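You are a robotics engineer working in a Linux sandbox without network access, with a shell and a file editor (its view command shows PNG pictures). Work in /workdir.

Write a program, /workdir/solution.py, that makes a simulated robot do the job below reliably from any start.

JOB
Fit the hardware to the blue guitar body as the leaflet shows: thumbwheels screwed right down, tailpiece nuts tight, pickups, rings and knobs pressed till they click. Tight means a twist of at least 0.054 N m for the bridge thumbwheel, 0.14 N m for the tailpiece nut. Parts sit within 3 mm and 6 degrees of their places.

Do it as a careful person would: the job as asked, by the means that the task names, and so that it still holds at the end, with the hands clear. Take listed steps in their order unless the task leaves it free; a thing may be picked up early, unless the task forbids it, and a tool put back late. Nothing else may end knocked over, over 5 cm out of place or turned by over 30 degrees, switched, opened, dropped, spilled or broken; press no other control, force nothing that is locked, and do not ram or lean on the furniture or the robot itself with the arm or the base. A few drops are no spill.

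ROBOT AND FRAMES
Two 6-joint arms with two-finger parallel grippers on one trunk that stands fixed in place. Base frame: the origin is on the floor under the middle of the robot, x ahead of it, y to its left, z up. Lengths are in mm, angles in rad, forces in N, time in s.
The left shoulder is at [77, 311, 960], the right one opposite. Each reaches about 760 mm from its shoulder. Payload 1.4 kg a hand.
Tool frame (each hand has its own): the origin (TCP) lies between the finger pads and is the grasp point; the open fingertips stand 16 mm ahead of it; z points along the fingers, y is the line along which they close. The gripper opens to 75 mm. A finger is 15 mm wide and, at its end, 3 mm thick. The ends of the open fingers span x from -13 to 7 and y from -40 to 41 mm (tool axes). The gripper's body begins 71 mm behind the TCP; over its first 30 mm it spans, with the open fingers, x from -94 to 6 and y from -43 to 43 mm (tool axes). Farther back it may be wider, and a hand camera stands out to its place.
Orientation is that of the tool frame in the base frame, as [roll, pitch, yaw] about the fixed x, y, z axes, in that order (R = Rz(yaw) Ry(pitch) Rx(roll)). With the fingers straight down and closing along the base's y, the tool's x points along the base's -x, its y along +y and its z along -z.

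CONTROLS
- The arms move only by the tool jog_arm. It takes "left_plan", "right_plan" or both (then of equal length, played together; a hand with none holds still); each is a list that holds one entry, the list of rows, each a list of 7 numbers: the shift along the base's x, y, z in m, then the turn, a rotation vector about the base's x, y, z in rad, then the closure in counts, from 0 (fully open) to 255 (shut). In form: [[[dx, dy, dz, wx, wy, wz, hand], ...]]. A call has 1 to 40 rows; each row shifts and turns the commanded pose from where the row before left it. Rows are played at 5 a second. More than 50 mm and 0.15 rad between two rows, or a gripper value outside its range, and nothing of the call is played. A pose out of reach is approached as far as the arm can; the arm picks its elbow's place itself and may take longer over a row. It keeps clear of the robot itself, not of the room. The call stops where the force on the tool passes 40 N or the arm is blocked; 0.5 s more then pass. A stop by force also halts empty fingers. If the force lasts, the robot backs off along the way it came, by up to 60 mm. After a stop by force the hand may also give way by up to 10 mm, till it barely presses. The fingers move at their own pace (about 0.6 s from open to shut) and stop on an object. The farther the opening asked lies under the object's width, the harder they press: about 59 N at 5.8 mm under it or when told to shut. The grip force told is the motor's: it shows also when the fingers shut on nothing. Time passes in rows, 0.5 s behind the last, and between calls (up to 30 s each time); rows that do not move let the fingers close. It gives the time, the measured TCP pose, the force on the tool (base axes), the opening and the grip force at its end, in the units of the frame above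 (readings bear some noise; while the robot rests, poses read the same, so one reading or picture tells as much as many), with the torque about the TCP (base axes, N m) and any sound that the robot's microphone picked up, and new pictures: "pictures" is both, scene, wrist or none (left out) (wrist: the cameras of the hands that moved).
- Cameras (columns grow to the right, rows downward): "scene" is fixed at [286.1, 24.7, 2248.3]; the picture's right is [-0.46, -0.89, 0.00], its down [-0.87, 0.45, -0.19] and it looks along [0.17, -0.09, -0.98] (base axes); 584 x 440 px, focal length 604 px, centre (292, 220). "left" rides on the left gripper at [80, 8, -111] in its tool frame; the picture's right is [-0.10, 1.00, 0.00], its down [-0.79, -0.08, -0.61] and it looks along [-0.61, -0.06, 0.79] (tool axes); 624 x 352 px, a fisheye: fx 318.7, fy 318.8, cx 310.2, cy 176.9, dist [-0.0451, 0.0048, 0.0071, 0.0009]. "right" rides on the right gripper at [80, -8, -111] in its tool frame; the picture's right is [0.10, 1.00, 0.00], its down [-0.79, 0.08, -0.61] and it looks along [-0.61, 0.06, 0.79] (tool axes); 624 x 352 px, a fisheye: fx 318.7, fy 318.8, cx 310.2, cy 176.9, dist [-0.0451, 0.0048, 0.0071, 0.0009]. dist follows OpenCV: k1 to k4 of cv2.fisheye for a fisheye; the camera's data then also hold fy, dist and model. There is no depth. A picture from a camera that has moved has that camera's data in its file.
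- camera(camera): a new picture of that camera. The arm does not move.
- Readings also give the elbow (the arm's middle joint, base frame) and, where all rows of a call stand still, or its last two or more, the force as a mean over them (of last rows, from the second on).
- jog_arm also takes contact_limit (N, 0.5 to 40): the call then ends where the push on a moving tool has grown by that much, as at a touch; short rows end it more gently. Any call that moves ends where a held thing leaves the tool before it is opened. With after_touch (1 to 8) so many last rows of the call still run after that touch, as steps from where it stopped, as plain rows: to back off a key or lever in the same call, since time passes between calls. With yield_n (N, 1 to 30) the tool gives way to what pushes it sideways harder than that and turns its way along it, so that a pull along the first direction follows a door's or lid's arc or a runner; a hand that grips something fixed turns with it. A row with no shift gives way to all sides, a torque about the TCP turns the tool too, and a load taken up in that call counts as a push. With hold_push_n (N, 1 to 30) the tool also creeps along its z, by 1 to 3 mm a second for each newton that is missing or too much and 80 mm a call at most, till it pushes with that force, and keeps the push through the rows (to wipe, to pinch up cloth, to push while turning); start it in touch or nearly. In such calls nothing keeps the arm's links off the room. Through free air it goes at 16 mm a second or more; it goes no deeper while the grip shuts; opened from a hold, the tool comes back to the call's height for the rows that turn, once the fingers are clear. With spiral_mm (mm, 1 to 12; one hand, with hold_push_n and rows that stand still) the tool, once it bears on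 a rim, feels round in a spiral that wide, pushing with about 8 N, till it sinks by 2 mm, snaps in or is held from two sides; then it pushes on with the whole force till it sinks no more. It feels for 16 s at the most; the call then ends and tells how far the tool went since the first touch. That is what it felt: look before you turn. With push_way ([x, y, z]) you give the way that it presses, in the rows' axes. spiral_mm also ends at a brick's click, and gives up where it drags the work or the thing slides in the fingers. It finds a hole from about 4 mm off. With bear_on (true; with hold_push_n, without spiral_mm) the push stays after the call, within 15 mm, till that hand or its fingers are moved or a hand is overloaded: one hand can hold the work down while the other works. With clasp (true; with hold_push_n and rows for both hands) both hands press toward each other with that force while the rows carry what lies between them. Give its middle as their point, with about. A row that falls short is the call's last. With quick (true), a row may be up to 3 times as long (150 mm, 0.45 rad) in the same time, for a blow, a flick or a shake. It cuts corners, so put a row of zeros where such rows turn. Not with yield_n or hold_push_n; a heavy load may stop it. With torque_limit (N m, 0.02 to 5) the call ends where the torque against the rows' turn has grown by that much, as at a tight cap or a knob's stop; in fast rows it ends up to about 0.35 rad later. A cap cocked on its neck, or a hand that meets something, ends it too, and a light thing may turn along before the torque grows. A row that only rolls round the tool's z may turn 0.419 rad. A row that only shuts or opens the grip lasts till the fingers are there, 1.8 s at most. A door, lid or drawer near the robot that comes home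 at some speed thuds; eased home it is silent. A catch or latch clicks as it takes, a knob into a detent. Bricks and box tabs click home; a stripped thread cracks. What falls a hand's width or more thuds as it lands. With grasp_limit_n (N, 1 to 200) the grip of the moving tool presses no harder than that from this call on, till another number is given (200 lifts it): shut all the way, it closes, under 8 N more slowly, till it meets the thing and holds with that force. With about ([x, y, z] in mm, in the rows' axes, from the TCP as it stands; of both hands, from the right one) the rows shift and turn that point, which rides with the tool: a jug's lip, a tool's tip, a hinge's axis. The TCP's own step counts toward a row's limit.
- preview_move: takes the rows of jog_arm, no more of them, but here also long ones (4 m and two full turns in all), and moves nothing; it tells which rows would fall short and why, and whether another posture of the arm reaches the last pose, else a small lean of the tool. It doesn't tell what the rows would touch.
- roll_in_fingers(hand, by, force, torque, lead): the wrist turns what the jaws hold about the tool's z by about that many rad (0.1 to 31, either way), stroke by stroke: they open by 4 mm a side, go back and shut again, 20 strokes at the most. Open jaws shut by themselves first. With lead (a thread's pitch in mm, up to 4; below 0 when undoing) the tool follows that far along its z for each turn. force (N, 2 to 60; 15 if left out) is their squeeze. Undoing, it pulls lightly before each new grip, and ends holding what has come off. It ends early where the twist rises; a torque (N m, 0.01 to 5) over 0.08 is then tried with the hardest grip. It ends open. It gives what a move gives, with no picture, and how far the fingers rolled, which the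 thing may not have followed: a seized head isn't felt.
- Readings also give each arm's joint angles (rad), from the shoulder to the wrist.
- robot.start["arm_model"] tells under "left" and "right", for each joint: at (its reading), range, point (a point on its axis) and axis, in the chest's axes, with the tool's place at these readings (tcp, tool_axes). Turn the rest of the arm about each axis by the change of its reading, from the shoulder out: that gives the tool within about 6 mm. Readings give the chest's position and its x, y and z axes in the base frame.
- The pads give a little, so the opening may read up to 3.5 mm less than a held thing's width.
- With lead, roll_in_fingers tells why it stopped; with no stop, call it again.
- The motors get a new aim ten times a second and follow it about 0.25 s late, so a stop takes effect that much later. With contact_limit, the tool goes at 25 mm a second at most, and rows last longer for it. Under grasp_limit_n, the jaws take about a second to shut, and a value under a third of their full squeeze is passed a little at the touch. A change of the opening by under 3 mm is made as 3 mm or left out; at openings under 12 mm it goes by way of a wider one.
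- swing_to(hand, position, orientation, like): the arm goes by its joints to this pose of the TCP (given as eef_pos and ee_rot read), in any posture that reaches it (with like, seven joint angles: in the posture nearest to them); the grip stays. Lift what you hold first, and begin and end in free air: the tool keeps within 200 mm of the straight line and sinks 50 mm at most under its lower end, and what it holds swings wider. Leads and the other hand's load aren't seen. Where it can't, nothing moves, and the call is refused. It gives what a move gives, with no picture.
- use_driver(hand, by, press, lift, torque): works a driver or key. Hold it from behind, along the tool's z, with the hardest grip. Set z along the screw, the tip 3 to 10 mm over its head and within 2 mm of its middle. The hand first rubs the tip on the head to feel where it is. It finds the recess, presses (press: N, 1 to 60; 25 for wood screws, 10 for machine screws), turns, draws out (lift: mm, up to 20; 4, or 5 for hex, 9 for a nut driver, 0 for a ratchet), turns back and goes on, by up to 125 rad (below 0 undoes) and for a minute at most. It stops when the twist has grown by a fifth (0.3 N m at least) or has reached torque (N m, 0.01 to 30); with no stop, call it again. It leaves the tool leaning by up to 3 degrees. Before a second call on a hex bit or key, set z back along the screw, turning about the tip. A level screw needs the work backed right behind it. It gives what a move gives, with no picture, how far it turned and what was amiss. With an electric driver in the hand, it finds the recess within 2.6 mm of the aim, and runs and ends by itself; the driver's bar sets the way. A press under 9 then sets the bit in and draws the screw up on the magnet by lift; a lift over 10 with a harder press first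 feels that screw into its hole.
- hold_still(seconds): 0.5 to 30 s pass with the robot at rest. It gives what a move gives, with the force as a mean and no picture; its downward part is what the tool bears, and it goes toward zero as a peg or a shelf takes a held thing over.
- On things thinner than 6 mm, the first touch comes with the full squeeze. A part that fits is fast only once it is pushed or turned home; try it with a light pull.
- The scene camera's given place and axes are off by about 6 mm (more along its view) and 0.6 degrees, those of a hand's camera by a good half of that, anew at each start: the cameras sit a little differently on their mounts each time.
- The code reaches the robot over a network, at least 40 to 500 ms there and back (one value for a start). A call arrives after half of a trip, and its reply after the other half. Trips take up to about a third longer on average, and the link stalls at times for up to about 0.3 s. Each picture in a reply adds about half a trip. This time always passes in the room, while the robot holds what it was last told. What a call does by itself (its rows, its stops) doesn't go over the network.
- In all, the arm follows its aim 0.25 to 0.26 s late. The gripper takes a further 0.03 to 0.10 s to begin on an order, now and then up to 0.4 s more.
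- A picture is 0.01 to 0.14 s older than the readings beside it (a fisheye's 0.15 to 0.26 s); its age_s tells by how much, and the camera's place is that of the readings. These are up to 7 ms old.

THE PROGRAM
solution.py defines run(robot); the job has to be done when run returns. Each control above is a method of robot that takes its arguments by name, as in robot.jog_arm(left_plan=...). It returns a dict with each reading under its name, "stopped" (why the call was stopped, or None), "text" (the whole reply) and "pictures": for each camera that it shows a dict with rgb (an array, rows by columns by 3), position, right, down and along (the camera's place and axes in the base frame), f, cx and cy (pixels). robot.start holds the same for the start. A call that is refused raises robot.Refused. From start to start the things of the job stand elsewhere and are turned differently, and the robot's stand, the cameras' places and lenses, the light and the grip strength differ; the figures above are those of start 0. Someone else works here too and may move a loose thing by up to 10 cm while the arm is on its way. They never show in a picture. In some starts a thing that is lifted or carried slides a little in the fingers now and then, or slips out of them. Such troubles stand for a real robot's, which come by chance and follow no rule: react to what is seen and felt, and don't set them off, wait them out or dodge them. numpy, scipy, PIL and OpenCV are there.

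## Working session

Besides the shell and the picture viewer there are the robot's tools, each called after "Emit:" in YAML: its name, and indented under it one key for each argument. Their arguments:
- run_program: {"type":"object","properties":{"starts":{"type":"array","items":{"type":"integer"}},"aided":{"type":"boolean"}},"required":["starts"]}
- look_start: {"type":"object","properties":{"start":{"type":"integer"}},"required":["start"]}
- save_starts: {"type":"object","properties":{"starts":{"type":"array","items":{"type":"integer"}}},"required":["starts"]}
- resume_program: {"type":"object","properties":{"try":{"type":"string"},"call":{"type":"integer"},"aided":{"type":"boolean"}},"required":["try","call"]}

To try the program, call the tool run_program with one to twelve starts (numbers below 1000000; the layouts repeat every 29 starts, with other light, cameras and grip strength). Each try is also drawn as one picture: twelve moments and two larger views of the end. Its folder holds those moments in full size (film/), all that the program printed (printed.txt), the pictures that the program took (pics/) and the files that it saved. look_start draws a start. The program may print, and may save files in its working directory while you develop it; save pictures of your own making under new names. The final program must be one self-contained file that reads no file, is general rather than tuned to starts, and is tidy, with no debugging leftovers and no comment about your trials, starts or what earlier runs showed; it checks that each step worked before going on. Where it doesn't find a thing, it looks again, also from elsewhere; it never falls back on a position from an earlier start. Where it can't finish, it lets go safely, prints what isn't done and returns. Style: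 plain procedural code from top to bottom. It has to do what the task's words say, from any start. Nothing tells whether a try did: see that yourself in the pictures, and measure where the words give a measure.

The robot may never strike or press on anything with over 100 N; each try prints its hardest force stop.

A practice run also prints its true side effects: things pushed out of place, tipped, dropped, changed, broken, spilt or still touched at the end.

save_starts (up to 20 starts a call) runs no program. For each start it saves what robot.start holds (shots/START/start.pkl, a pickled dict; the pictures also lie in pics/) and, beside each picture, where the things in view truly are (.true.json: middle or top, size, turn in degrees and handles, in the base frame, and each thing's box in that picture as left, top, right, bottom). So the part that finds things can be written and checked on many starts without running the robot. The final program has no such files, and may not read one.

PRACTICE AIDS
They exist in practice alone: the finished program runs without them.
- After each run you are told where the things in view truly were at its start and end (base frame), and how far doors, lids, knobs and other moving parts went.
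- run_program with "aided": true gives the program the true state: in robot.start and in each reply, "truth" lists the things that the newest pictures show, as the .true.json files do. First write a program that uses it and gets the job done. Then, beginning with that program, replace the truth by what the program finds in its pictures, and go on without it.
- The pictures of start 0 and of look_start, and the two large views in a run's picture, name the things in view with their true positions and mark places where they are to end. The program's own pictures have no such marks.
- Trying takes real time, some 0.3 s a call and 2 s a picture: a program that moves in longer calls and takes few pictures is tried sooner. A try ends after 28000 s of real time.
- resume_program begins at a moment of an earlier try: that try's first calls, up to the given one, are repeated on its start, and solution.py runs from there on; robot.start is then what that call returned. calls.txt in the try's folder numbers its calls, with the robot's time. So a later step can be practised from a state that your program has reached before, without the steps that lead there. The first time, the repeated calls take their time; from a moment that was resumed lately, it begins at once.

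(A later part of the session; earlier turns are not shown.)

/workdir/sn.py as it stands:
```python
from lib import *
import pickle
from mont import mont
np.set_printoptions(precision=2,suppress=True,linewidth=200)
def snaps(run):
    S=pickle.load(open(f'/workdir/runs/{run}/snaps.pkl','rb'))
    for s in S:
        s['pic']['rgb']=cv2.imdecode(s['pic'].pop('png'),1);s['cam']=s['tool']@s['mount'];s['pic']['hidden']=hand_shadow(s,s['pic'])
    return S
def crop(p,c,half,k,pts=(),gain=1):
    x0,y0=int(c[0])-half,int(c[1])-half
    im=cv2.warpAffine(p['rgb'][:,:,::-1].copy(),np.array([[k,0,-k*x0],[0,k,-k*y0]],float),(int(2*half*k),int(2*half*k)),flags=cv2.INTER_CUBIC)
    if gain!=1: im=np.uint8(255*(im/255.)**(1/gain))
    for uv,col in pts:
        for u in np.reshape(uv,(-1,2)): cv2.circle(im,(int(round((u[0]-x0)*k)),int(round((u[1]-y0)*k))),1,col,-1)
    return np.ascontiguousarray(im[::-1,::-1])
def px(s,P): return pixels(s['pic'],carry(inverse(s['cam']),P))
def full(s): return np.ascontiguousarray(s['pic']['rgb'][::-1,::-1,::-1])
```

Emit:
run_program:
  starts: [58,89,119,150,180,210,240,270,300,331,361,392]
  aided: false

```text
start 58: the program ran to its end; ended at 1905 s after 1331 calls; force stops 0; side effects: none; picture: runs/033_start58/film.png
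truly, at the start (base frame, mm): saddle bridge middle [436.0, -425.0, 753.0], turned -91.0 degrees; stop tailpiece middle [437.0, -345.0, 753.0], turned -91.0 degrees; silver neck pickup middle [652.0, -429.0, 760.0], turned -91.0 degrees; pickup ring middle [547.0, -427.0, 750.0], turned -91.0 degrees; black bridge pickup middle [653.0, -349.0, 760.0], turned -91.0 degrees; pickup ring middle [548.0, -347.0, 750.0], turned -91.0 degrees; bridge thumbwheel middle [633.0, 326.0, 756.0], turned -90.0 degrees; tailpiece nut middle [586.0, 344.0, 753.0], turned 125.0 degrees; gold volume knob middle [434.0, 404.0, 748.0], turned 175.0 degrees; black tone knob middle [383.0, 349.0, 754.0], turned 126.0 degrees; bridge thumbwheel middle [633.0, 250.0, 756.0], turned -90.0 degrees; tailpiece nut middle [589.0, 249.0, 753.0], turned -126.0 degrees; gold volume knob middle [465.0, 242.0, 754.0], turned 107.0 degrees; black tone knob middle [425.0, 229.0, 754.0], turned -90.0 degrees; hand microphone middle [234.0, 419.0, 774.0], turned 94.0 degrees; cassette winder crank middle [240.0, 634.0, 792.0], turned to -0.0 degrees (shut 0.0, open 360.0)
truly, at the end (base frame, mm): saddle bridge middle [457.0, 9.0, 799.0], turned -45.0 degrees; stop tailpiece middle [440.0, 45.0, 796.0], turned -61.0 degrees; silver neck pickup middle [533.0, -119.0, 783.0], turned -61.0 degrees; pickup ring middle [486.0, -36.0, 789.0], turned -61.0 degrees; black bridge pickup middle [486.0, -36.0, 783.0], turned -61.0 degrees; pickup ring middle [533.0, -119.0, 789.0], turned -61.0 degrees; bridge thumbwheel middle [495.0, 23.0, 791.0], turned -123.0 degrees; tailpiece nut middle [404.0, 27.0, 810.0], turned 77.0 degrees; gold volume knob middle [336.0, -40.0, 795.0], turned 94.0 degrees;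 black tone knob middle [348.0, 52.0, 795.0], turned 86.0 degrees; bridge thumbwheel middle [431.0, -12.0, 791.0], turned -113.0 degrees; tailpiece nut middle [476.0, 67.0, 810.0], turned -163.0 degrees; gold volume knob middle [392.0, -37.0, 795.0], turned 62.0 degrees; black tone knob middle [315.0, 11.0, 795.0], turned -138.0 degrees; hand microphone middle [234.0, 419.0, 774.0], turned 94.0 degrees; pickup tray middle [539.0, -387.0, 746.0], turned -91.0 degrees
truly, parts that move: cassette winder crank turns from 0 (shut) to 360 (open) degrees: -0 at the start, -0 to -0 on the way, -0 at the end
All parts are fitted.

start 89: the program ran to its end; ended at 1959 s after 1240 calls; force stops 0; side effects: none; picture: runs/033_start89/film.png
truly, at the start (base frame, mm): saddle bridge middle [384.0, -336.0, 753.0], turned -91.0 degrees; stop tailpiece middle [385.0, -256.0, 753.0], turned -91.0 degrees; silver neck pickup middle [600.0, -340.0, 760.0], turned -91.0 degrees; pickup ring middle [495.0, -338.0, 750.0], turned -91.0 degrees; black bridge pickup middle [582.0, -259.0, 760.0], turned -173.0 degrees; pickup ring middle [496.0, -258.0, 750.0], turned -91.0 degrees; bridge thumbwheel middle [572.0, 426.0, 756.0], turned -90.0 degrees; tailpiece nut middle [506.0, 449.0, 753.0], turned 138.0 degrees; gold volume knob middle [459.0, 419.0, 754.0], turned -38.0 degrees; black tone knob middle [483.0, 518.0, 748.0], turned -32.0 degrees; bridge thumbwheel middle [572.0, 350.0, 756.0], turned -90.0 degrees; tailpiece nut middle [531.0, 334.0, 753.0], turned -109.0 degrees; gold volume knob middle [455.0, 333.0, 754.0], turned 88.0 degrees; black tone knob middle [362.0, 350.0, 754.0], turned -90.0 degrees; hand microphone middle [183.0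, 519.0, 774.0], turned 94.0 degrees; cassette winder crank middle [190.0, 734.0, 792.0], turned to -0.0 degrees (shut 0.0, open 360.0)
truly, at the end (base frame, mm): saddle bridge middle [407.0, 103.0, 801.0], turned -60.0 degrees; stop tailpiece middle [384.0, 144.0, 796.0], turned -61.0 degrees; silver neck pickup middle [478.0, -20.0, 783.0], turned -60.0 degrees; pickup ring middle [478.0, -20.0, 789.0], turned -60.0 degrees; black bridge pickup middle [431.0, 63.0, 783.0], turned -60.0 degrees; pickup ring middle [431.0, 63.0, 789.0], turned -60.0 degrees; bridge thumbwheel middle [375.0, 86.0, 791.0], turned -126.0 degrees; tailpiece nut middle [349.0, 125.0, 810.0], turned 66.0 degrees; gold volume knob middle [337.0, 61.0, 795.0], turned -111.0 degrees; black tone knob middle [292.0, 150.0, 795.0], turned -95.0 degrees; bridge thumbwheel middle [440.0, 123.0, 791.0], turned -117.0 degrees; tailpiece nut middle [420.0, 166.0, 810.0], turned -140.0 degrees; gold volume knob middle [281.0, 58.0, 795.0], turned 40.0 degrees; black tone knob middle [259.0, 109.0, 795.0], turned -134.0 degrees; hand microphone middle [183.0, 519.0, 774.0], turned 94.0 degrees; knob tray middle [466.0, 387.0, 749.0], turned -90.0 degrees
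truly, parts that move: cassette winder crank turns from 0 (shut) to 360 (open) degrees: -0 at the start, -0 to -0 on the way, -0 at the end
All parts are fitted.

start 119: the program ran to its end; ended at 1885 s after 1306 calls; force stops 0; side effects: none; picture: runs/033_start119/film.png
truly, at the start (base frame, mm): saddle bridge middle [452.0, -333.0, 753.0], turned -90.0 degrees; stop tailpiece middle [452.0, -253.0, 753.0], turned -90.0 degrees; silver neck pickup middle [668.0, -334.0, 760.0], turned -90.0 degrees; pickup ring middle [563.0, -333.0, 750.0], turned -90.0 degrees; black bridge pickup middle [668.0, -254.0, 760.0], turned -90.0 degrees; pickup ring middle [563.0, -253.0, 750.0], turned -90.0 degrees; bridge thumbwheel middle [633.0, 426.0, 756.0], turned -90.0 degrees; tailpiece nut middle [497.0, 517.0, 747.0], turned 59.0 degrees; gold volume knob middle [473.0, 447.0, 754.0], turned -56.0 degrees; black tone knob middle [439.0, 507.0, 748.0], turned 22.0 degrees; bridge thumbwheel middle [633.0, 350.0, 756.0], turned -90.0 degrees; tailpiece nut middle [569.0, 336.0, 753.0], turned -91.0 degrees; gold volume knob middle [510.0, 360.0, 754.0], turned -22.0 degrees; black tone knob middle [383.0, 344.0, 754.0], turned 10.0 degrees; hand microphone middle [233.0, 519.0, 774.0], turned 94.0 degrees; pick dish middle [30.0, 520.0, 765.0], turned 90.0 degrees
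truly, at the end (base frame, mm): saddle bridge middle [463.0, 109.0, 801.0], turned -61.0 degrees; stop tailpiece middle [440.0, 150.0, 796.0], turned -61.0 degrees; silver neck pickup middle [533.0, -15.0, 783.0], turned -61.0 degrees; pickup ring middle [533.0, -15.0, 789.0], turned -61.0 degrees; black bridge pickup middle [487.0, 68.0, 783.0], turned -60.0 degrees; pickup ring middle [487.0, 68.0, 789.0], turned -61.0 degrees; bridge thumbwheel middle [431.0, 92.0, 791.0], turned -122.0 degrees; tailpiece nut middle [476.0, 171.0, 810.0], turned -2.0 degrees; gold volume knob middle [337.0, 64.0, 795.0], turned -127.0 degrees; black tone knob middle [315.0, 115.0, 795.0], turned -47.0 degrees; bridge thumbwheel middle [496.0, 128.0, 791.0], turned -131.0 degrees; tailpiece nut middle [405.0, 131.0, 810.0], turned -133.0 degrees; gold volume knob middle [392.0, 67.0, 795.0], turned -58.0 degrees; black tone knob middle [348.0, 156.0, 795.0], turned -18.0 degrees; hand microphone middle [233.0, 519.0, 774.0], turned 94.0 degrees; knob tray middle [527.0, 388.0, 749.0], turned -90.0 degrees
All parts are fitted.

start 150: the program ran to its end; ended at 1677 s after 1107 calls; force stops 0; side effects: none; picture: runs/033_start150/film.png
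truly, at the start (base frame, mm): saddle bridge middle [385.0, -286.0, 753.0], turned -89.0 degrees; stop tailpiece middle [383.0, -206.0, 753.0], turned -89.0 degrees; silver neck pickup middle [601.0, -282.0, 760.0], turned -89.0 degrees; pickup ring middle [496.0, -284.0, 750.0], turned -89.0 degrees; black bridge pickup middle [599.0, -202.0, 760.0], turned -89.0 degrees; pickup ring middle [494.0, -204.0, 750.0], turned -89.0 degrees; bridge thumbwheel middle [583.0, 476.0, 756.0], turned -90.0 degrees; tailpiece nut middle [539.0, 485.0, 753.0], turned -161.0 degrees; gold volume knob middle [432.0, 559.0, 748.0], turned 43.0 degrees; black tone knob middle [347.0, 568.0, 748.0], turned -35.0 degrees; bridge thumbwheel middle [583.0, 400.0, 756.0], turned -90.0 degrees; tailpiece nut middle [504.0, 371.0, 753.0], turned -59.0 degrees; gold volume knob middle [448.0, 380.0, 754.0], turned 96.0 degrees; black tone knob middle [373.0, 400.0, 754.0], turned -90.0 degrees; hand microphone middle [183.0, 569.0, 774.0], turned 94.0 degrees; plectrum middle [-22.0, 554.0, 760.0], turned -52.0 degrees
truly, at the end (base frame, mm): saddle bridge middle [411.0, 161.0, 801.0], turned -61.0 degrees; stop tailpiece middle [387.0, 201.0, 796.0], turned -61.0 degrees; silver neck pickup middle [481.0, 37.0, 783.0], turned -61.0 degrees; pickup ring middle [481.0, 37.0, 789.0], turned -61.0 degrees; black bridge pickup middle [434.0, 120.0, 783.0], turned -61.0 degrees; pickup ring middle [434.0, 120.0, 789.0], turned -60.0 degrees; bridge thumbwheel middle [443.0, 180.0, 791.0], turned -123.0 degrees; tailpiece nut middle [352.0, 182.0, 810.0], turned 134.0 degrees; gold volume knob middle [340.0, 118.0, 795.0], turned -20.0 degrees; black tone knob middle [295.0, 208.0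, 795.0], turned -26.0 degrees; bridge thumbwheel middle [378.0, 143.0, 791.0], turned -118.0 degrees; tailpiece nut middle [423.0, 223.0, 810.0], turned -80.0 degrees; gold volume knob middle [284.0, 116.0, 795.0], turned 57.0 degrees; black tone knob middle [262.0, 166.0, 795.0], turned -153.0 degrees; knob tray middle [477.0, 438.0, 749.0], turned -90.0 degrees; hand microphone middle [183.0, 569.0, 774.0], turned 94.0 degrees
All parts are fitted.

start 180: the program ran to its end; ended at 2045 s after 1249 calls; force stops 0; side effects: none; picture: runs/033_start180/film.png
truly, at the start (base frame, mm): saddle bridge middle [416.0, -380.0, 753.0], turned -90.0 degrees; stop tailpiece middle [417.0, -300.0, 753.0], turned -90.0 degrees; silver neck pickup middle [632.0, -381.0, 760.0], turned -90.0 degrees; pickup ring middle [527.0, -381.0, 750.0], turned -90.0 degrees; black bridge pickup middle [633.0, -301.0, 760.0], turned -90.0 degrees; pickup ring middle [528.0, -301.0, 750.0], turned -90.0 degrees; bridge thumbwheel middle [633.0, 376.0, 756.0], turned -90.0 degrees; tailpiece nut middle [574.0, 456.0, 747.0], turned 103.0 degrees; gold volume knob middle [521.0, 460.0, 748.0], turned -24.0 degrees; black tone knob middle [386.0, 468.0, 748.0], turned -7.0 degrees; bridge thumbwheel middle [633.0, 300.0, 756.0], turned -90.0 degrees; tailpiece nut middle [563.0, 300.0, 753.0], turned -90.0 degrees; gold volume knob middle [477.0, 267.0, 754.0], turned 19.0 degrees; black tone knob middle [423.0, 300.0, 754.0], turned -90.0 degrees; knob tray middle [528.0, 338.0, 749.0], turned -90.0 degrees; hand microphone middle [233.0, 469.0, 774.0], turned 94.0 degrees
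truly, at the end (base frame, mm): saddle bridge middle [460.0, 59.0, 801.0], turned -62.0 degrees; stop tailpiece middle [438.0, 101.0, 796.0], turned -62.0 degrees; silver neck pickup middle [527.0, -66.0, 783.0], turned -62.0 degrees; pickup ring middle [483.0, 18.0, 789.0], turned -62.0 degrees; black bridge pickup middle [483.0, 18.0, 783.0], turned -62.0 degrees; pickup ring middle [527.0, -66.0, 789.0], turned -63.0 degrees; bridge thumbwheel middle [427.0, 43.0, 791.0], turned -124.0 degrees; tailpiece nut middle [402.0, 83.0, 810.0], turned 30.0 degrees; gold volume knob middle [332.0, 17.0, 795.0], turned -101.0 degrees; black tone knob middle [346.0, 109.0, 795.0], turned -72.0 degrees; bridge thumbwheel middle [493.0, 77.0, 791.0], turned -115.0 degrees; tailpiece nut middle [474.0, 121.0, 810.0], turned -127.0 degrees; gold volume knob middle [388.0, 19.0, 795.0], turned -23.0 degrees; black tone knob middle [312.0, 69.0, 795.0], turned -134.0 degrees; hand microphone middle [233.0, 469.0, 774.0], turned 94.0 degrees; pickup tray middle [519.0, -341.0, 746.0], turned -90.0 degrees
truly, parts that move: cassette winder crank turns from 0 (shut) to 360 (open) degrees: -0 at the start, -0 to -0 on the way, -0 at the end
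All parts are fitted.

start 210: the program ran to its end; ended at 1835 s after 1170 calls; force stops 0; side effects: none; picture: runs/033_start210/film.png
truly, at the start (base frame, mm): saddle bridge middle [367.0, -382.0, 753.0], turned -92.0 degrees; stop tailpiece middle [369.0, -303.0, 753.0], turned -92.0 degrees; silver neck pickup middle [589.0, -407.0, 760.0], turned 81.0 degrees; pickup ring middle [478.0, -385.0, 750.0], turned -92.0 degrees; black bridge pickup middle [585.0, -308.0, 760.0], turned -92.0 degrees; pickup ring middle [480.0, -305.0, 750.0], turned -92.0 degrees; bridge thumbwheel middle [583.0, 376.0, 756.0], turned -90.0 degrees; tailpiece nut middle [510.0, 394.0, 753.0], turned 52.0 degrees; gold volume knob middle [437.0, 406.0, 754.0], turned -91.0 degrees; black tone knob middle [336.0, 390.0, 754.0], turned 48.0 degrees; bridge thumbwheel middle [583.0, 300.0, 756.0], turned -90.0 degrees; tailpiece nut middle [529.0, 263.0, 753.0], turned -129.0 degrees; gold volume knob middle [443.0, 300.0, 754.0], turned -90.0 degrees; black tone knob middle [373.0, 300.0, 754.0], turned -90.0 degrees; hand microphone middle [183.0, 469.0, 774.0], turned 94.0 degrees; cassette winder crank middle [190.0, 684.0, 792.0], turned to -0.0 degrees (shut 0.0, open 360.0)
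truly, at the end (base frame, mm): saddle bridge middle [411.0, 58.0, 801.0], turned -62.0 degrees; stop tailpiece middle [388.0, 98.0, 796.0], turned -60.0 degrees; silver neck pickup middle [483.0, -65.0, 783.0], turned 120.0 degrees; pickup ring middle [483.0, -65.0, 789.0], turned -60.0 degrees; black bridge pickup middle [436.0, 17.0, 783.0], turned -60.0 degrees; pickup ring middle [436.0, 17.0, 789.0], turned -60.0 degrees; bridge thumbwheel middle [444.0, 77.0, 791.0], turned 121.0 degrees; tailpiece nut middle [353.0, 79.0, 810.0], turned 6.0 degrees; gold volume knob middle [286.0, 12.0, 795.0], turned -171.0 degrees; black tone knob middle [296.0, 104.0, 795.0], turned -21.0 degrees; bridge thumbwheel middle [380.0, 40.0, 791.0], turned -130.0 degrees; tailpiece nut middle [424.0, 120.0, 810.0], turned -168.0 degrees; gold volume knob middle [341.0, 15.0, 795.0], turned -134.0 degrees; black tone knob middle [263.0, 63.0, 795.0], turned -138.0 degrees; hand microphone middle [183.0, 469.0, 774.0], turned 94.0 degrees; pickup tray middle [471.0, -345.0, 746.0], turned -92.0 degrees
truly, parts that move: cassette winder crank turns from 0 (shut) to 360 (open) degrees: -0 at the start, -0 to -0 on the way, -0 at the end
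All parts are fitted.

start 240: the program ran to its end; ended at 1833 s after 1290 calls; force stops 0; side effects: none; picture: runs/033_start240/film.png
truly, at the start (base frame, mm): saddle bridge middle [374.0, -472.0, 753.0], turned -90.0 degrees; stop tailpiece middle [374.0, -392.0, 753.0], turned -90.0 degrees; silver neck pickup middle [590.0, -471.0, 760.0], turned -90.0 degrees; pickup ring middle [485.0, -472.0, 750.0], turned -90.0 degrees; black bridge pickup middle [590.0, -391.0, 760.0], turned -90.0 degrees; pickup ring middle [485.0, -392.0, 750.0], turned -90.0 degrees; bridge thumbwheel middle [583.0, 276.0, 756.0], turned -90.0 degrees; tailpiece nut middle [489.0, 286.0, 753.0], turned 56.0 degrees; gold volume knob middle [443.0, 276.0, 754.0], turned -90.0 degrees; black tone knob middle [384.0, 368.0, 748.0], turned 108.0 degrees; bridge thumbwheel middle [583.0, 200.0, 756.0], turned -90.0 degrees; tailpiece nut middle [545.0, 176.0, 753.0], turned -109.0 degrees; gold volume knob middle [443.0, 200.0, 754.0], turned -90.0 degrees; black tone knob middle [382.0, 181.0, 754.0], turned 140.0 degrees; hand microphone middle [183.0, 369.0, 774.0], turned 94.0 degrees; cassette winder crank middle [190.0, 584.0, 792.0], turned to -0.0 degrees (shut 0.0, open 360.0)
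truly, at the end (base frame, mm): saddle bridge middle [411.0, -42.0, 801.0], turned -60.0 degrees; stop tailpiece middle [387.0, -1.0, 796.0], turned -60.0 degrees; silver neck pickup middle [483.0, -164.0, 783.0], turned -60.0 degrees; pickup ring middle [435.0, -82.0, 789.0], turned -60.0 degrees; black bridge pickup middle [435.0, -82.0, 783.0], turned -60.0 degrees; pickup ring middle [483.0, -164.0, 789.0], turned -60.0 degrees; bridge thumbwheel middle [379.0, -59.0, 791.0], turned -139.0 degrees; tailpiece nut middle [352.0, -21.0, 810.0], turned -4.0 degrees; gold volume knob middle [285.0, -89.0, 795.0], turned -150.0 degrees; black tone knob middle [295.0, 4.0, 795.0], turned 56.0 degrees; bridge thumbwheel middle [443.0, -22.0, 791.0], turned -156.0 degrees; tailpiece nut middle [423.0, 20.0, 810.0], turned -157.0 degrees; gold volume knob middle [341.0, -85.0, 795.0], turned -147.0 degrees; black tone knob middle [263.0, -38.0, 795.0], turned 111.0 degrees; hand microphone middle [183.0, 369.0, 774.0], turned 94.0 degrees; pickup tray middle [477.0, -432.0, 746.0], turned -90.0 degrees
truly, parts that move: cassette winder crank turns from 0 (shut) to 360 (open) degrees: -0 at the start, -0 to -0 on the way, -0 at the end
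All parts are fitted.

start 270: the program ran to its end; ended at 1973 s after 1120 calls; force stops 0; side effects: none; picture: runs/033_start270/film.png
truly, at the start (base frame, mm): saddle bridge middle [370.0, -382.0, 753.0], turned -90.0 degrees; stop tailpiece middle [370.0, -302.0, 753.0], turned -90.0 degrees; silver neck pickup middle [586.0, -383.0, 760.0], turned -90.0 degrees; pickup ring middle [481.0, -382.0, 750.0], turned -90.0 degrees; black bridge pickup middle [586.0, -303.0, 760.0], turned -90.0 degrees; pickup ring middle [481.0, -302.0, 750.0], turned -90.0 degrees; bridge thumbwheel middle [583.0, 376.0, 756.0], turned -90.0 degrees; tailpiece nut middle [534.0, 466.0, 747.0], turned 55.0 degrees; gold volume knob middle [464.0, 459.0, 748.0], turned 132.0 degrees; black tone knob middle [408.0, 459.0, 748.0], turned -81.0 degrees; bridge thumbwheel middle [583.0, 300.0, 756.0], turned -90.0 degrees; tailpiece nut middle [547.0, 303.0, 753.0], turned 170.0 degrees; gold volume knob middle [443.0, 300.0, 754.0], turned -90.0 degrees; black tone knob middle [349.0, 299.0, 754.0], turned -148.0 degrees; knob tray middle [478.0, 338.0, 749.0], turned -90.0 degrees; pickup tray middle [473.0, -342.0, 746.0], turned -90.0 degrees
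truly, at the end (base frame, mm): saddle bridge middle [410.0, 58.0, 801.0], turned -61.0 degrees; stop tailpiece middle [387.0, 99.0, 796.0], turned -61.0 degrees; silver neck pickup middle [481.0, -65.0, 783.0], turned -61.0 degrees; pickup ring middle [481.0, -65.0, 789.0], turned -61.0 degrees; black bridge pickup middle [434.0, 18.0, 783.0], turned -61.0 degrees; pickup ring middle [434.0, 18.0, 789.0], turned -62.0 degrees; bridge thumbwheel middle [443.0, 78.0, 791.0], turned -121.0 degrees; tailpiece nut middle [352.0, 80.0, 810.0], turned 36.0 degrees; gold volume knob middle [284.0, 13.0, 795.0], turned 50.0 degrees; black tone knob middle [262.0, 64.0, 795.0], turned -71.0 degrees; bridge thumbwheel middle [378.0, 41.0, 791.0], turned -131.0 degrees; tailpiece nut middle [423.0, 121.0, 810.0], turned 129.0 degrees; gold volume knob middle [340.0, 16.0, 795.0], turned -136.0 degrees; black tone knob middle [295.0, 106.0, 795.0], turned 172.0 degrees; hand microphone middle [183.0, 469.0, 774.0], turned 94.0 degrees; pickup tray middle [473.0, -342.0, 746.0], turned -90.0 degrees
All parts are fitted.

start 300: the program ran to its end; ended at 1921 s after 1452 calls; force stops 0; side effects: none; picture: runs/033_start300/film.png
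truly, at the start (base frame, mm): saddle bridge middle [445.0, -435.0, 753.0], turned -88.0 degrees; stop tailpiece middle [443.0, -355.0, 753.0], turned -88.0 degrees; silver neck pickup middle [661.0, -429.0, 760.0], turned -88.0 degrees; pickup ring middle [556.0, -432.0, 750.0], turned -88.0 degrees; black bridge pickup middle [652.0, -336.0, 760.0], turned -64.0 degrees; pickup ring middle [554.0, -352.0, 750.0], turned -88.0 degrees; bridge thumbwheel middle [633.0, 326.0, 756.0], turned -90.0 degrees; tailpiece nut middle [552.0, 408.0, 747.0], turned 118.0 degrees; gold volume knob middle [504.0, 406.0, 748.0], turned 133.0 degrees; black tone knob middle [386.0, 408.0, 748.0], turned -93.0 degrees; bridge thumbwheel middle [633.0, 250.0, 756.0], turned -90.0 degrees; tailpiece nut middle [536.0, 235.0, 753.0], turned -29.0 degrees; gold volume knob middle [493.0, 250.0, 754.0], turned -90.0 degrees; black tone knob middle [403.0, 228.0, 754.0], turned -45.0 degrees; hand microphone middle [233.0, 419.0, 774.0], turned 94.0 degrees; cassette winder crank middle [240.0, 634.0, 792.0], turned to -0.0 degrees (shut 0.0, open 360.0)
truly, at the end (base frame, mm): saddle bridge middle [464.0, 7.0, 801.0], turned -61.0 degrees; stop tailpiece middle [441.0, 49.0, 796.0], turned -61.0 degrees; silver neck pickup middle [533.0, -117.0, 783.0], turned -61.0 degrees; pickup ring middle [533.0, -117.0, 789.0], turned -61.0 degrees; black bridge pickup middle [487.0, -33.0, 783.0], turned -61.0 degrees; pickup ring middle [487.0, -33.0, 789.0], turned -61.0 degrees; bridge thumbwheel middle [432.0, -9.0, 791.0], turned -129.0 degrees; tailpiece nut middle [406.0, 30.0, 810.0], turned 66.0 degrees; gold volume knob middle [337.0, -36.0, 795.0], turned 80.0 degrees; black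 tone knob middle [349.0, 56.0, 795.0], turned -165.0 degrees; bridge thumbwheel middle [497.0, 27.0, 791.0], turned -124.0 degrees; tailpiece nut middle [477.0, 70.0, 810.0], turned -69.0 degrees; gold volume knob middle [393.0, -34.0, 795.0], turned -137.0 degrees; black tone knob middle [316.0, 15.0, 795.0], turned -95.0 degrees; hand microphone middle [233.0, 419.0, 774.0], turned 94.0 degrees; pickup tray middle [547.0, -392.0, 746.0], turned -88.0 degrees
truly, parts that move: cassette winder crank turns from 0 (shut) to 360 (open) degrees: -0 at the start, -0 to -0 on the way, -0 at the end
All parts are fitted.

start 331: the program ran to its end; ended at 1755 s after 1112 calls; force stops 0; side effects: none; picture: runs/033_start331/film.png
truly, at the start (base frame, mm): saddle bridge middle [381.0, -319.0, 753.0], turned -91.0 degrees; stop tailpiece middle [382.0, -239.0, 753.0], turned -91.0 degrees; silver neck pickup middle [597.0, -324.0, 760.0], turned -91.0 degrees; pickup ring middle [492.0, -321.0, 750.0], turned -91.0 degrees; black bridge pickup middle [598.0, -244.0, 760.0], turned -91.0 degrees; pickup ring middle [493.0, -241.0, 750.0], turned -91.0 degrees; bridge thumbwheel middle [583.0, 426.0, 756.0], turned -90.0 degrees; tailpiece nut middle [546.0, 452.0, 753.0], turned -7.0 degrees; gold volume knob middle [441.0, 458.0, 754.0], turned -91.0 degrees; black tone knob middle [334.0, 438.0, 754.0], turned 42.0 degrees; bridge thumbwheel middle [583.0, 350.0, 756.0], turned -90.0 degrees; tailpiece nut middle [533.0, 320.0, 753.0], turned -134.0 degrees; gold volume knob middle [446.0, 332.0, 754.0], turned -28.0 degrees; black tone knob middle [373.0, 350.0, 754.0], turned -90.0 degrees; knob tray middle [478.0, 388.0, 749.0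], turned -90.0 degrees; blue guitar body middle [610.0, 50.0, 777.0], turned -90.0 degrees
truly, at the end (base frame, mm): saddle bridge middle [407.0, 109.0, 801.0], turned -59.0 degrees; stop tailpiece middle [383.0, 150.0, 796.0], turned -59.0 degrees; silver neck pickup middle [481.0, -12.0, 783.0], turned -60.0 degrees; pickup ring middle [432.0, 69.0, 789.0], turned -59.0 degrees; black bridge pickup middle [432.0, 69.0, 783.0], turned -59.0 degrees; pickup ring middle [481.0, -12.0, 789.0], turned -59.0 degrees; bridge thumbwheel middle [376.0, 92.0, 791.0], turned 119.0 degrees; tailpiece nut middle [348.0, 130.0, 810.0], turned -78.0 degrees; gold volume knob middle [282.0, 61.0, 795.0], turned -168.0 degrees; black tone knob middle [291.0, 154.0, 795.0], turned -22.0 degrees; bridge thumbwheel middle [439.0, 130.0, 791.0], turned -112.0 degrees; tailpiece nut middle [418.0, 172.0, 810.0], turned -167.0 degrees; gold volume knob middle [338.0, 65.0, 795.0], turned -68.0 degrees; black tone knob middle [259.0, 111.0, 795.0], turned -133.0 degrees; knob tray middle [478.0, 387.0, 749.0], turned -90.0 degrees; hand microphone middle [184.0, 519.0, 774.0], turned 94.0 degrees
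All parts are fitted.

start 361: the program ran to its end; ended at 2233 s after 1498 calls; force stops 0; side effects: none; picture: runs/033_start361/film.png
truly, at the start (base frame, mm): saddle bridge middle [426.0, -428.0, 753.0], turned -92.0 degrees; stop tailpiece middle [429.0, -348.0, 753.0], turned -92.0 degrees; silver neck pickup middle [642.0, -435.0, 760.0], turned -92.0 degrees; pickup ring middle [537.0, -432.0, 750.0], turned -92.0 degrees; black bridge pickup middle [650.0, -370.0, 760.0], turned 68.0 degrees; pickup ring middle [540.0, -352.0, 750.0], turned -92.0 degrees; bridge thumbwheel middle [633.0, 326.0, 756.0], turned -90.0 degrees; tailpiece nut middle [540.0, 317.0, 753.0], turned 33.0 degrees; gold volume knob middle [471.0, 416.0, 748.0], turned -114.0 degrees; black tone knob middle [384.0, 356.0, 754.0], turned 58.0 degrees; bridge thumbwheel middle [633.0, 250.0, 756.0], turned -90.0 degrees; tailpiece nut middle [585.0, 258.0, 753.0], turned 55.0 degrees; gold volume knob middle [495.0, 232.0, 754.0], turned 6.0 degrees; black tone knob middle [423.0, 250.0, 754.0], turned -90.0 degrees; hand microphone middle [234.0, 419.0, 774.0], turned 94.0 degrees; cassette winder crank middle [240.0, 634.0, 792.0], turned to -0.0 degrees (shut 0.0, open 360.0)
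truly, at the end (base frame, mm): saddle bridge middle [460.0, 6.0, 801.0], turned -61.0 degrees; stop tailpiece middle [437.0, 47.0, 796.0], turned -61.0 degrees; silver neck pickup middle [530.0, -118.0, 783.0], turned -60.0 degrees; pickup ring middle [484.0, -35.0, 789.0], turned -61.0 degrees; black bridge pickup middle [484.0, -35.0, 783.0], turned 119.0 degrees; pickup ring middle [530.0, -118.0, 789.0], turned -61.0 degrees; bridge thumbwheel middle [492.0, 25.0, 791.0], turned -159.0 degrees; tailpiece nut middle [473.0, 68.0, 810.0], turned -5.0 degrees; gold volume knob middle [333.0, -39.0, 795.0], turned 166.0 degrees; black tone knob middle [312.0, 12.0, 795.0], turned 10.0 degrees; bridge thumbwheel middle [428.0, -11.0, 791.0], turned -131.0 degrees; tailpiece nut middle [401.0, 28.0, 810.0], turned 5.0 degrees; gold volume knob middle [389.0, -36.0, 795.0], turned -39.0 degrees; black tone knob middle [345.0, 53.0, 795.0], turned -130.0 degrees; hand microphone middle [234.0, 419.0, 774.0], turned 94.0 degrees; pickup tray middle [531.0, -392.0, 746.0], turned -92.0 degrees
truly, parts that move: cassette winder crank turns from 0 (shut) to 360 (open) degrees: -0 at the start, -0 to -0 on the way, -0 at the end
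All parts are fitted.

start 392: the program ran to its end; ended at 1767 s after 1155 calls; force stops 0; side effects: none; picture: runs/033_start392/film.png
truly, at the start (base frame, mm): saddle bridge middle [373.0, -376.0, 753.0], turned -89.0 degrees; stop tailpiece middle [372.0, -296.0, 753.0], turned -89.0 degrees; silver neck pickup middle [589.0, -373.0, 760.0], turned -89.0 degrees; pickup ring middle [484.0, -374.0, 750.0], turned -89.0 degrees; black bridge pickup middle [592.0, -270.0, 760.0], turned -92.0 degrees; pickup ring middle [483.0, -294.0, 750.0], turned -89.0 degrees; bridge thumbwheel middle [583.0, 376.0, 756.0], turned -90.0 degrees; tailpiece nut middle [511.0, 396.0, 753.0], turned -98.0 degrees; gold volume knob middle [426.0, 372.0, 754.0], turned 179.0 degrees; black tone knob middle [337.0, 441.0, 748.0], turned -46.0 degrees; bridge thumbwheel middle [583.0, 300.0, 756.0], turned -90.0 degrees; tailpiece nut middle [513.0, 300.0, 753.0], turned -90.0 degrees; gold volume knob middle [394.0, 295.0, 754.0], turned 156.0 degrees; black tone knob middle [352.0, 299.0, 754.0], turned 90.0 degrees; hand microphone middle [184.0, 469.0, 774.0], turned 94.0 degrees; cassette winder crank middle [190.0, 684.0, 792.0], turned to -0.0 degrees (shut 0.0, open 360.0)
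truly, at the end (base frame, mm): saddle bridge middle [414.0, 57.0, 801.0], turned -61.0 degrees; stop tailpiece middle [391.0, 98.0, 796.0], turned -61.0 degrees; silver neck pickup middle [483.0, -67.0, 783.0], turned -61.0 degrees; pickup ring middle [483.0, -67.0, 789.0], turned -61.0 degrees; black bridge pickup middle [437.0, 16.0, 783.0], turned -61.0 degrees; pickup ring middle [437.0, 16.0, 789.0], turned -61.0 degrees; bridge thumbwheel middle [381.0, 41.0, 791.0], turned -133.0 degrees; tailpiece nut middle [355.0, 80.0, 810.0], turned -150.0 degrees; gold volume knob middle [287.0, 13.0, 795.0], turned 127.0 degrees; black tone knob middle [265.0, 64.0, 795.0], turned 174.0 degrees; bridge thumbwheel middle [446.0, 76.0, 791.0], turned -121.0 degrees; tailpiece nut middle [427.0, 119.0, 810.0], turned -129.0 degrees; gold volume knob middle [343.0, 16.0, 795.0], turned 110.0 degrees; black tone knob middle [299.0, 106.0, 795.0], turned 50.0 degrees; hand microphone middle [184.0, 469.0, 774.0], turned 94.0 degrees; pickup tray middle [475.0, -334.0, 746.0], turned -89.0 degrees
truly, parts that move: cassette winder crank turns from 0 (shut) to 360 (open) degrees: -0 at the start, -0 to -0 on the way, -0 at the end
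All parts are fitted.
```

View /workdir/runs/033_start58/film.png

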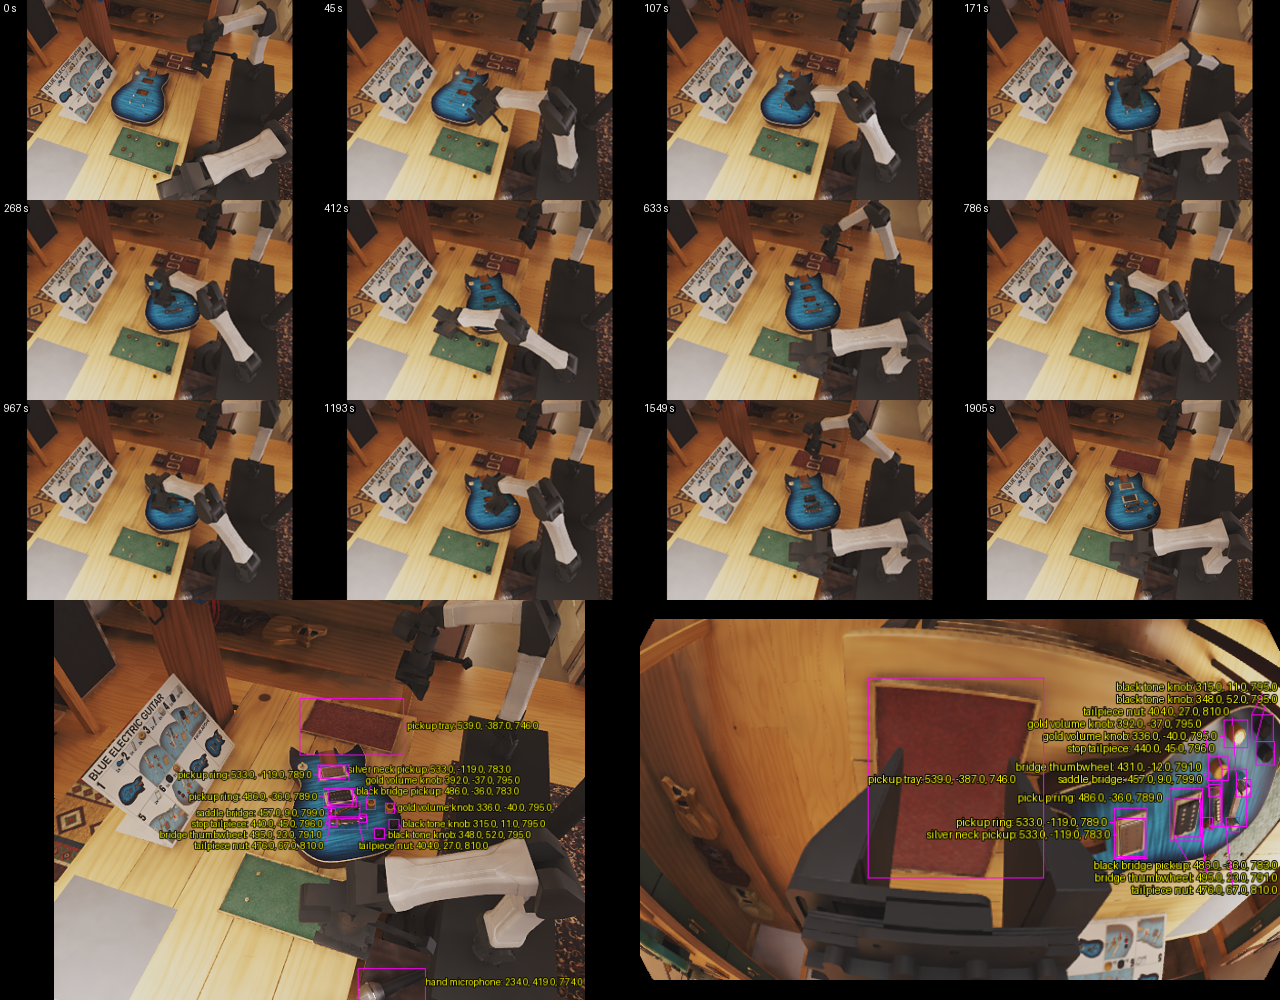

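```bash
cd /workdir && ls runs/033_start58/ && ls runs/033_start58/pics | wc -l && cat runs/033_start58/printed.txt && head -5 runs/033_start58/calls.txt | cut -c1-300; cat vf.py; cat idx.py; cat dev.py; cat ex14.py
```

```text
calls.txt
film
film.png
pics
printed.txt
solution.py
350
All parts are fitted.
1 0.8 s swing_to
2 3.6 s jog_arm
3 4.4 s swing_to
4 5.2 s swing_to
5 6.8 s jog_arm
from sn import *
import sys
def overlay(s,k=1):
    p=s['part'];B=s['body'];im=cv2.resize(np.ascontiguousarray(s['pic']['rgb'][:,:,::-1]),None,fx=k,fy=k,interpolation=cv2.INTER_CUBIC)
    rows=body_edges(dict(covered=[]),(inverse(B)@s['cam'])[:3,3]);pts=[(px(s,carry(B,rows[:,:3])),(0,255,255))]
    if p is not None:
        T=s['tool']@p['pose'] if s['held'] else p['pose']
        pts.append((px(s,carry(T,part_edges(p,(inverse(T)@s['cam'])[:3,3])[:,:3])),(0,0,255)))
    for uv,col in pts:
        for u in uv:
            if np.abs(u).max()<2000: cv2.circle(im,(int(round((u[0]+.5)*k-.5)),int(round((u[1]+.5)*k-.5))),0,col,-1) if k<1.5 else cv2.circle(im,(int(round((u[0]+.5)*k-.5)),int(round((u[1]+.5)*k-.5))),1,col,-1)
    return np.ascontiguousarray(im[::-1,::-1])
if __name__=='__main__':
    ims=[];lab=[]
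    k=float(sys.argv[1]);cols=int(sys.argv[2])
    for a in sys.argv[3:]:
        r,ix=a.split(':',1);S=snaps(r)
        for i in eval('np.r_['+ix+']'): ims.append(overlay(S[i],k));lab.append('%s %d %s %.0f'%(r[4:],i,S[i]['tag'],S[i]['time']))
    mont(ims,'v/a.png',cols,1,lab)
import pickle,sys
S=pickle.load(open(f'/workdir/runs/{sys.argv[1]}/snaps.pkl','rb'))
a,b=float(sys.argv[2]),float(sys.argv[3])
print(' '.join('%d:%s@%.0f%s'%(i,s['tag'].replace(' ',''),s['time'],'H' if s['held'] else '') for i,s in enumerate(S) if a<=s['time']<=b))
import pickle as _pk, base64 as _b64, zlib as _zl, traceback as _tb
np.set_printoptions(precision=2,suppress=True,linewidth=200)
SNAPS=[];TRUTH={};NCALL=[0];SAVED=None
_take=take_reply
_LOG=open('log.txt','w');_print=print
def print(*a): _print(*a,file=_LOG,flush=True)
def take_reply(arm,reply):
    NCALL[0]+=1
    if reply['time']>CAP[0]: raise RuntimeError('time cap')
    for t in reply.get('truth',[]):
        old=TRUTH.setdefault(t['name'],[]);old[:]=[o for o in old if np.linalg.norm(np.subtract(o['centre'],t['centre']))>15]+[t]
    ex=[l for l in reply['text'].split('\n') if not l.startswith(('stops so far','left_','right_','time','chest','left joints','right joints'))]
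    if ex or reply['stopped']: print('   >>',reply['time'],reply['stopped'],ex)
    _take(arm,reply);h=arm['hand']
    print('   .',NCALL[0],reply['time'],h[0],tool(arm)[:3,3],'lead',(joints_for(arm,arm['command'],arm['q'])[0]-arm['q'])/DEG,'F',reply.get(h+'_mean force',reply[h+'_contact_force']),reply[h+'_moment'],'w',reply[h+'_width'],reply[h+'_grip_force'])
    return reply
def snap(arm,tag,**k):
    p=picture_of(arm);w=arm['world']
    q={a:b for a,b in p.items() if a not in('rgb','float','hidden')};q['png']=cv2.imencode('.png',np.uint8(p['rgb']))[1]
    SNAPS.append(dict(tag=tag,hand=arm['hand'],pic=q,tool=tool(arm),mount=arm['mount'],width=arm['width'],body=w['body']['pose'],time=arm['reply']['time'],
       part=None if w['part'] is None else dict(w['part'],edges=None),held=arm['held'] is not None,truth=getattr(w['robot'],'truth',None),**k))
def checkpoint(world,name):
    w=dict(world,robot=None)
    def strip(t): return None if t is None else {k:(v.__name__ if callable(v) else v) for k,v in t.items()}
    for h in SIDE: w[h]=dict(world[h],world=None,picture=None,held=world[h]['held'] is not None,reply={k:v for k,v in world[h]['reply'].items() if k!='pictures'})
    w['body']=strip(w['body']);w['part']=strip(w['part'])
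    _pk.dump((w,TRUTH),open(f'cp_{name}.pkl','wb'));print('CHECKPOINT',name,max(world[h]['reply']['time'] for h in SIDE))
def restore(robot):
    w,t=_pk.loads(_zl.decompress(_b64.b64decode(SAVED)));TRUTH.update(t);w['robot']=robot
    for k in('body','part'):
        if w[k]: w[k]['edges']=globals()[w[k]['edges']]
    for h in SIDE: w[h]['world']=w;w[h]['held']=w['part'] if w[h]['held'] else None
    return w
def finish():
    _pk.dump(SNAPS,open('snaps.pkl','wb'))
def u6(d): return np.array(d)*[1,1,1,57.3,57.3,57.3]
def startup(robot):
    for t in robot.start.get('truth',[]): TRUTH.setdefault(t['name'],[]).append(t)
    world=new_world(robot);park(world['right']);park(world['left'])
    for hand in('left','right'):
        arm=world[hand];calibrate_camera(arm)
        if hand=='left': print('found',find_body(arm),u6(untwist(world['body']['pose'])))
        print('learn',learn_arm(arm),u6(untwist(world['body']['pose'])));park(arm)
    return world
def from_truth(world,p):
    b=TRUTH['blue guitar body'][-1];T=pose((b['centre'][0]+.1,b['centre'][1]+1.4,BODY_Z),(b['yaw']+90)*DEG*UP)
    return carry(world['body']['pose']@inverse(T),p)
TN={'thumbwheel':'bridge thumbwheel','nut':'tailpiece nut','gold knob':'gold volume knob','black knob':'black tone knob','tailpiece':'stop tailpiece','bridge':'saddle bridge','ring':'pickup ring','black pickup':'black bridge pickup','silver pickup':'silver neck pickup'}
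class Proxy:
    def __init__(s,r): s.r=r;s.truth=[]
    def __getattr__(s,k): return getattr(s.r,k)
    def camera(s,**k):
        r=s.r.camera(**k);s.truth=r.get('truth',[]);PICS[0]+=1;return r
PICS=[0];CAP=[2700]
def tr(arm,kind=None,again=False):
    R=arm['world']['robot']
    if 'truth' not in R.start: return ''
    if again: R.camera(camera=arm['hand'])
    L=sorted([t for t in R.truth if t['name'] in TN.values() and (kind is None or t['name']==TN[kind])],key=lambda t:np.linalg.norm(t['centre']-carry(inverse(arm['world'].get('gauge',np.eye(4))),tool(arm)[:3,3])))
    return [(t['centre'],t['yaw'],t['tilt'],t['foot_top_z']) for t in L[:1]]
def set_gauge(world):
    if 'blue guitar body' in TRUTH:
        b=TRUTH['blue guitar body'][-1]
        world['gauge']=world['body']['pose']@inverse(pose((b['centre'][0]+.1,b['centre'][1]+1.4,BODY_Z),(b['yaw']+90)*DEG*UP))
def steps(world,first,last=14):
    arm=world['left']
    for n,(kind,place,hides) in list(enumerate(STEPS))[first:last]:
        if arm is not world[KINDS[kind]['hand']]: park(arm);arm=world[KINDS[kind]['hand']]
        try: r=fit(arm,kind,place,hides)
        except world['robot'].Refused as e: r='REFUSED %s'%e;print(_tb.format_exc());arm.update(command=read_pose(arm['reply'],arm['hand']),synced=False)
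        print('DONE',n,kind,PICS[0],r,arm['reply']['time'])
        if r is not True: _print('FAILED',n,kind,r);clear_away(arm)
        checkpoint(world,'s%d'%n)
    clear_away(arm)
def run(robot):
    try:
        for t in robot.start.get('truth',[]): TRUTH.setdefault(t['name'],[]).append(t)
        world=new_world(Proxy(robot));print('READY',get_ready(world));set_gauge(world);checkpoint(world,'near')
        steps(world,0)
    except Exception: _tb.print_exc();print(_tb.format_exc())
    finally: finish()
```

```bash
cd /workdir && ls runs/033_start58/pics | head -8; ls runs/033_start58/pics | grep -n "right.png" | tr '\n' ' ' | cut -c1-2500; cat runs/033_start58/pics/$(ls runs/033_start58/pics | grep json | sed -n 20p); awk '$2>590 && $2<760' runs/033_start58/calls.txt | tr '\n' ';' | cut -c1-4000
```

```text
000_left.json
000_left.png
000_right.json
000_right.png
000_scene.json
000_scene.png
012_left.json
012_left.png
4:000_right.png 28:057_right.png 30:060_right.png 32:063_right.png 34:067_right.png 36:070_right.png 38:074_right.png 40:077_right.png 42:081_right.png 46:1000_right.png 48:1003_right.png 50:1006_right.png 52:1009_right.png 56:1016_right.png 58:1019_right.png 60:1024_right.png 62:1027_right.png 64:1037_right.png 68:1044_right.png 70:1059_right.png 72:1064_right.png 74:1067_right.png 76:1070_right.png 78:1084_right.png 80:1087_right.png 82:1092_right.png 84:1095_right.png 86:1105_right.png 88:1111_right.png 90:1120_right.png 92:1125_right.png 94:1128_right.png 96:1131_right.png 98:1141_right.png 100:1144_right.png 104:1150_right.png 106:1154_right.png 108:1163_right.png 110:1169_right.png 112:1183_right.png 188:135_right.png 204:139_right.png 206:142_right.png 208:148_right.png 210:151_right.png 212:157_right.png 214:160_right.png 216:170_right.png 218:176_right.png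 264:472_right.png 266:476_right.png 268:480_right.png 270:485_right.png 272:488_right.png 274:493_right.png 276:497_right.png 278:508_right.png 280:512_right.png 282:522_right.png 284:530_right.png 330:933_right.png 332:937_right.png 334:941_right.png 336:944_right.png 338:959_right.png 340:962_right.png 342:967_right.png 344:970_right.png 346:980_right.png 348:987_right.png 350:995_right.png 
{"position": [326.7, -56.7, 947.9], "right": [-0.2988, 0.9543, -0.0131], "down": [0.519, 0.1739, 0.8369], "along": [0.8008, 0.2433, -0.5472], "f": 318.7, "cx": 310.2, "cy": 176.9, "fy": 318.8, "dist": [-0.0451, 0.0048, 0.0071, 0.0009], "model": "fisheye", "age_s": 0.201}402 594.3 s jog_arm;403 596.0 s jog_arm;404 597.1 s jog_arm;405 600.8 s jog_arm;406 601.6 s jog_arm;407 602.4 s jog_arm;408 603.8 s jog_arm;409 604.8 s jog_arm;410 606.4 s jog_arm;411 607.6 s jog_arm;412 608.7 s jog_arm;413 609.9 s jog_arm;414 611.0 s jog_arm;415 612.1 s hold_still;416 613.2 s hold_still;417 613.3 s camera;418 614.8 s jog_arm;419 615.6 s swing_to;420 619.8 s jog_arm;421 620.6 s swing_to;422 622.2 s jog_arm;423 623.3 s hold_still;424 623.4 s camera;425 629.9 s jog_arm;426 631.0 s hold_still;427 632.1 s hold_still;428 632.2 s camera;429 633.3 s jog_arm;430 634.4 s hold_still;431 634.5 s camera;432 635.9 s jog_arm;433 636.9 s jog_arm;434 638.0 s hold_still;435 639.0 s hold_still;436 639.2 s camera;437 640.9 s jog_arm;438 642.0 s hold_still;439 642.1 s camera;440 644.0 s jog_arm;441 645.2 s jog_arm;442 649.8 s jog_arm;443 650.9 s hold_still;444 651.0 s camera;445 652.2 s jog_arm;446 653.2 s hold_still;447 654.3 s hold_still;448 654.4 s camera;449 655.3 s jog_arm;450 656.1 s jog_arm;451 656.9 s jog_arm;452 657.7 s jog_arm;453 658.6 s jog_arm;454 659.4 s jog_arm;455 661.6 s jog_arm;456 666.4 s jog_arm;457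 667.5 s hold_still;458 667.5 s camera;459 668.9 s jog_arm;460 669.7 s jog_arm;461 670.8 s hold_still;462 670.9 s camera;463 671.8 s jog_arm;464 672.6 s jog_arm;465 673.4 s jog_arm;466 674.2 s jog_arm;467 675.1 s jog_arm;468 675.9 s jog_arm;469 678.1 s jog_arm;470 679.2 s hold_still;471 680.3 s hold_still;472 680.4 s camera;473 681.8 s jog_arm;474 682.6 s jog_arm;475 683.6 s jog_arm;476 684.8 s jog_arm;477 685.7 s jog_arm;478 686.9 s hold_still;479 688.0 s hold_still;480 688.0 s camera;481 689.3 s jog_arm;482 693.5 s jog_arm;483 694.3 s swing_to;484 696.1 s jog_arm;485 697.2 s hold_still;486 697.3 s camera;487 699.8 s jog_arm;488 700.9 s hold_still;489 702.0 s hold_still;490 702.1 s camera;491 704.8 s jog_arm;492 706.0 s hold_still;493 707.1 s hold_still;494 707.2 s camera;495 708.5 s jog_arm;496 709.5 s hold_still;497 710.6 s hold_still;498 710.8 s camera;499 711.7 s jog_arm;500 712.7 s jog_arm;501 713.5 s jog_arm;502 714.3 s jog_arm;503 715.4 s hold_still;504 715.7 s camera;505 717.3 s jog_arm;506 718.4 s hold_still;507 718.5 s camera;508 720.1 s jog_arm;509 721.3 s jog_arm;510 724.3 s jog_arm;511 725.4 s hold_still;512 725.6 s camera;513 726.6 s jog_arm;514 727.7 s hold_still;515 728.8 s hold_still;516 728.9 s camera;517 729.8 s jog_arm;518 730.6 s jog_arm;519 731.4 s jog_arm;520 732.2 s jog_arm;521 733.0 s jog_arm;522 733.8 s jog_arm;523 735.8 s jog_arm;524 736.9 s hold_still;525 737.0 s camera;526 738.1 s jog_arm;527 739.3 s jog_arm;528 740.3 s jog_arm;529 743.4 s jog_arm;530 744.5 s hold_still;531 744.6 s camera;532 745.9 s jog_arm;533 747.1 s jog_arm;534 751.0 s jog_arm;535 752.2 s jog_arm;536 755.6 s jog_arm;537 756.4 s jog_arm;538 757.2 s jog_arm;539 758.0 s jog_arm;540 759.3 s jog_arm;
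```

```bash
cd /workdir && cat > vp.py <<'EOF'
import sys,cv2,numpy as np,glob
# vp.py RUN K COLS names...  (montage of the program's own pictures, turned upright, cropped if CROP is set)
import os
run,k,cols=sys.argv[1],float(sys.argv[2]),int(sys.argv[3]);ims=[]
for n in sys.argv[4:]:
    f=glob.glob(f'/workdir/runs/{run}/pics/{n}_*.png')[0];im=cv2.imread(f)[::-1,::-1]
    if 'CROP' in os.environ:
        x0,y0,x1,y1=map(int,os.environ['CROP'].split(','));im=im[y0:y1,x0:x1]
    im=cv2.resize(np.ascontiguousarray(im),None,fx=k,fy=k,interpolation=cv2.INTER_CUBIC);cv2.putText(im,n,(5,18),0,.6,(255,255,255),2);ims.append(im)
while len(ims)%cols: ims.append(0*ims[0])
cv2.imwrite('/workdir/v/a.png',np.vstack([np.hstack(ims[i:i+cols]) for i in range(0,len(ims),cols)]))
EOF
python3 vp.py 033_start58 0.8 3 472 476 480 485 488 493 497 508 512 522 530 933; grep -n "camera" runs/033_start58/calls.txt | awk -F: '$1>420 && $1<560' | tr '\n' ';'
```

```text
424:424 623.4 s camera;428:428 632.2 s camera;431:431 634.5 s camera;436:436 639.2 s camera;439:439 642.1 s camera;444:444 651.0 s camera;448:448 654.4 s camera;458:458 667.5 s camera;462:462 670.9 s camera;472:472 680.4 s camera;480:480 688.0 s camera;486:486 697.3 s camera;490:490 702.1 s camera;494:494 707.2 s camera;498:498 710.8 s camera;504:504 715.7 s camera;507:507 718.5 s camera;512:512 725.6 s camera;516:516 728.9 s camera;525:525 737.0 s camera;531:531 744.6 s camera;
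```

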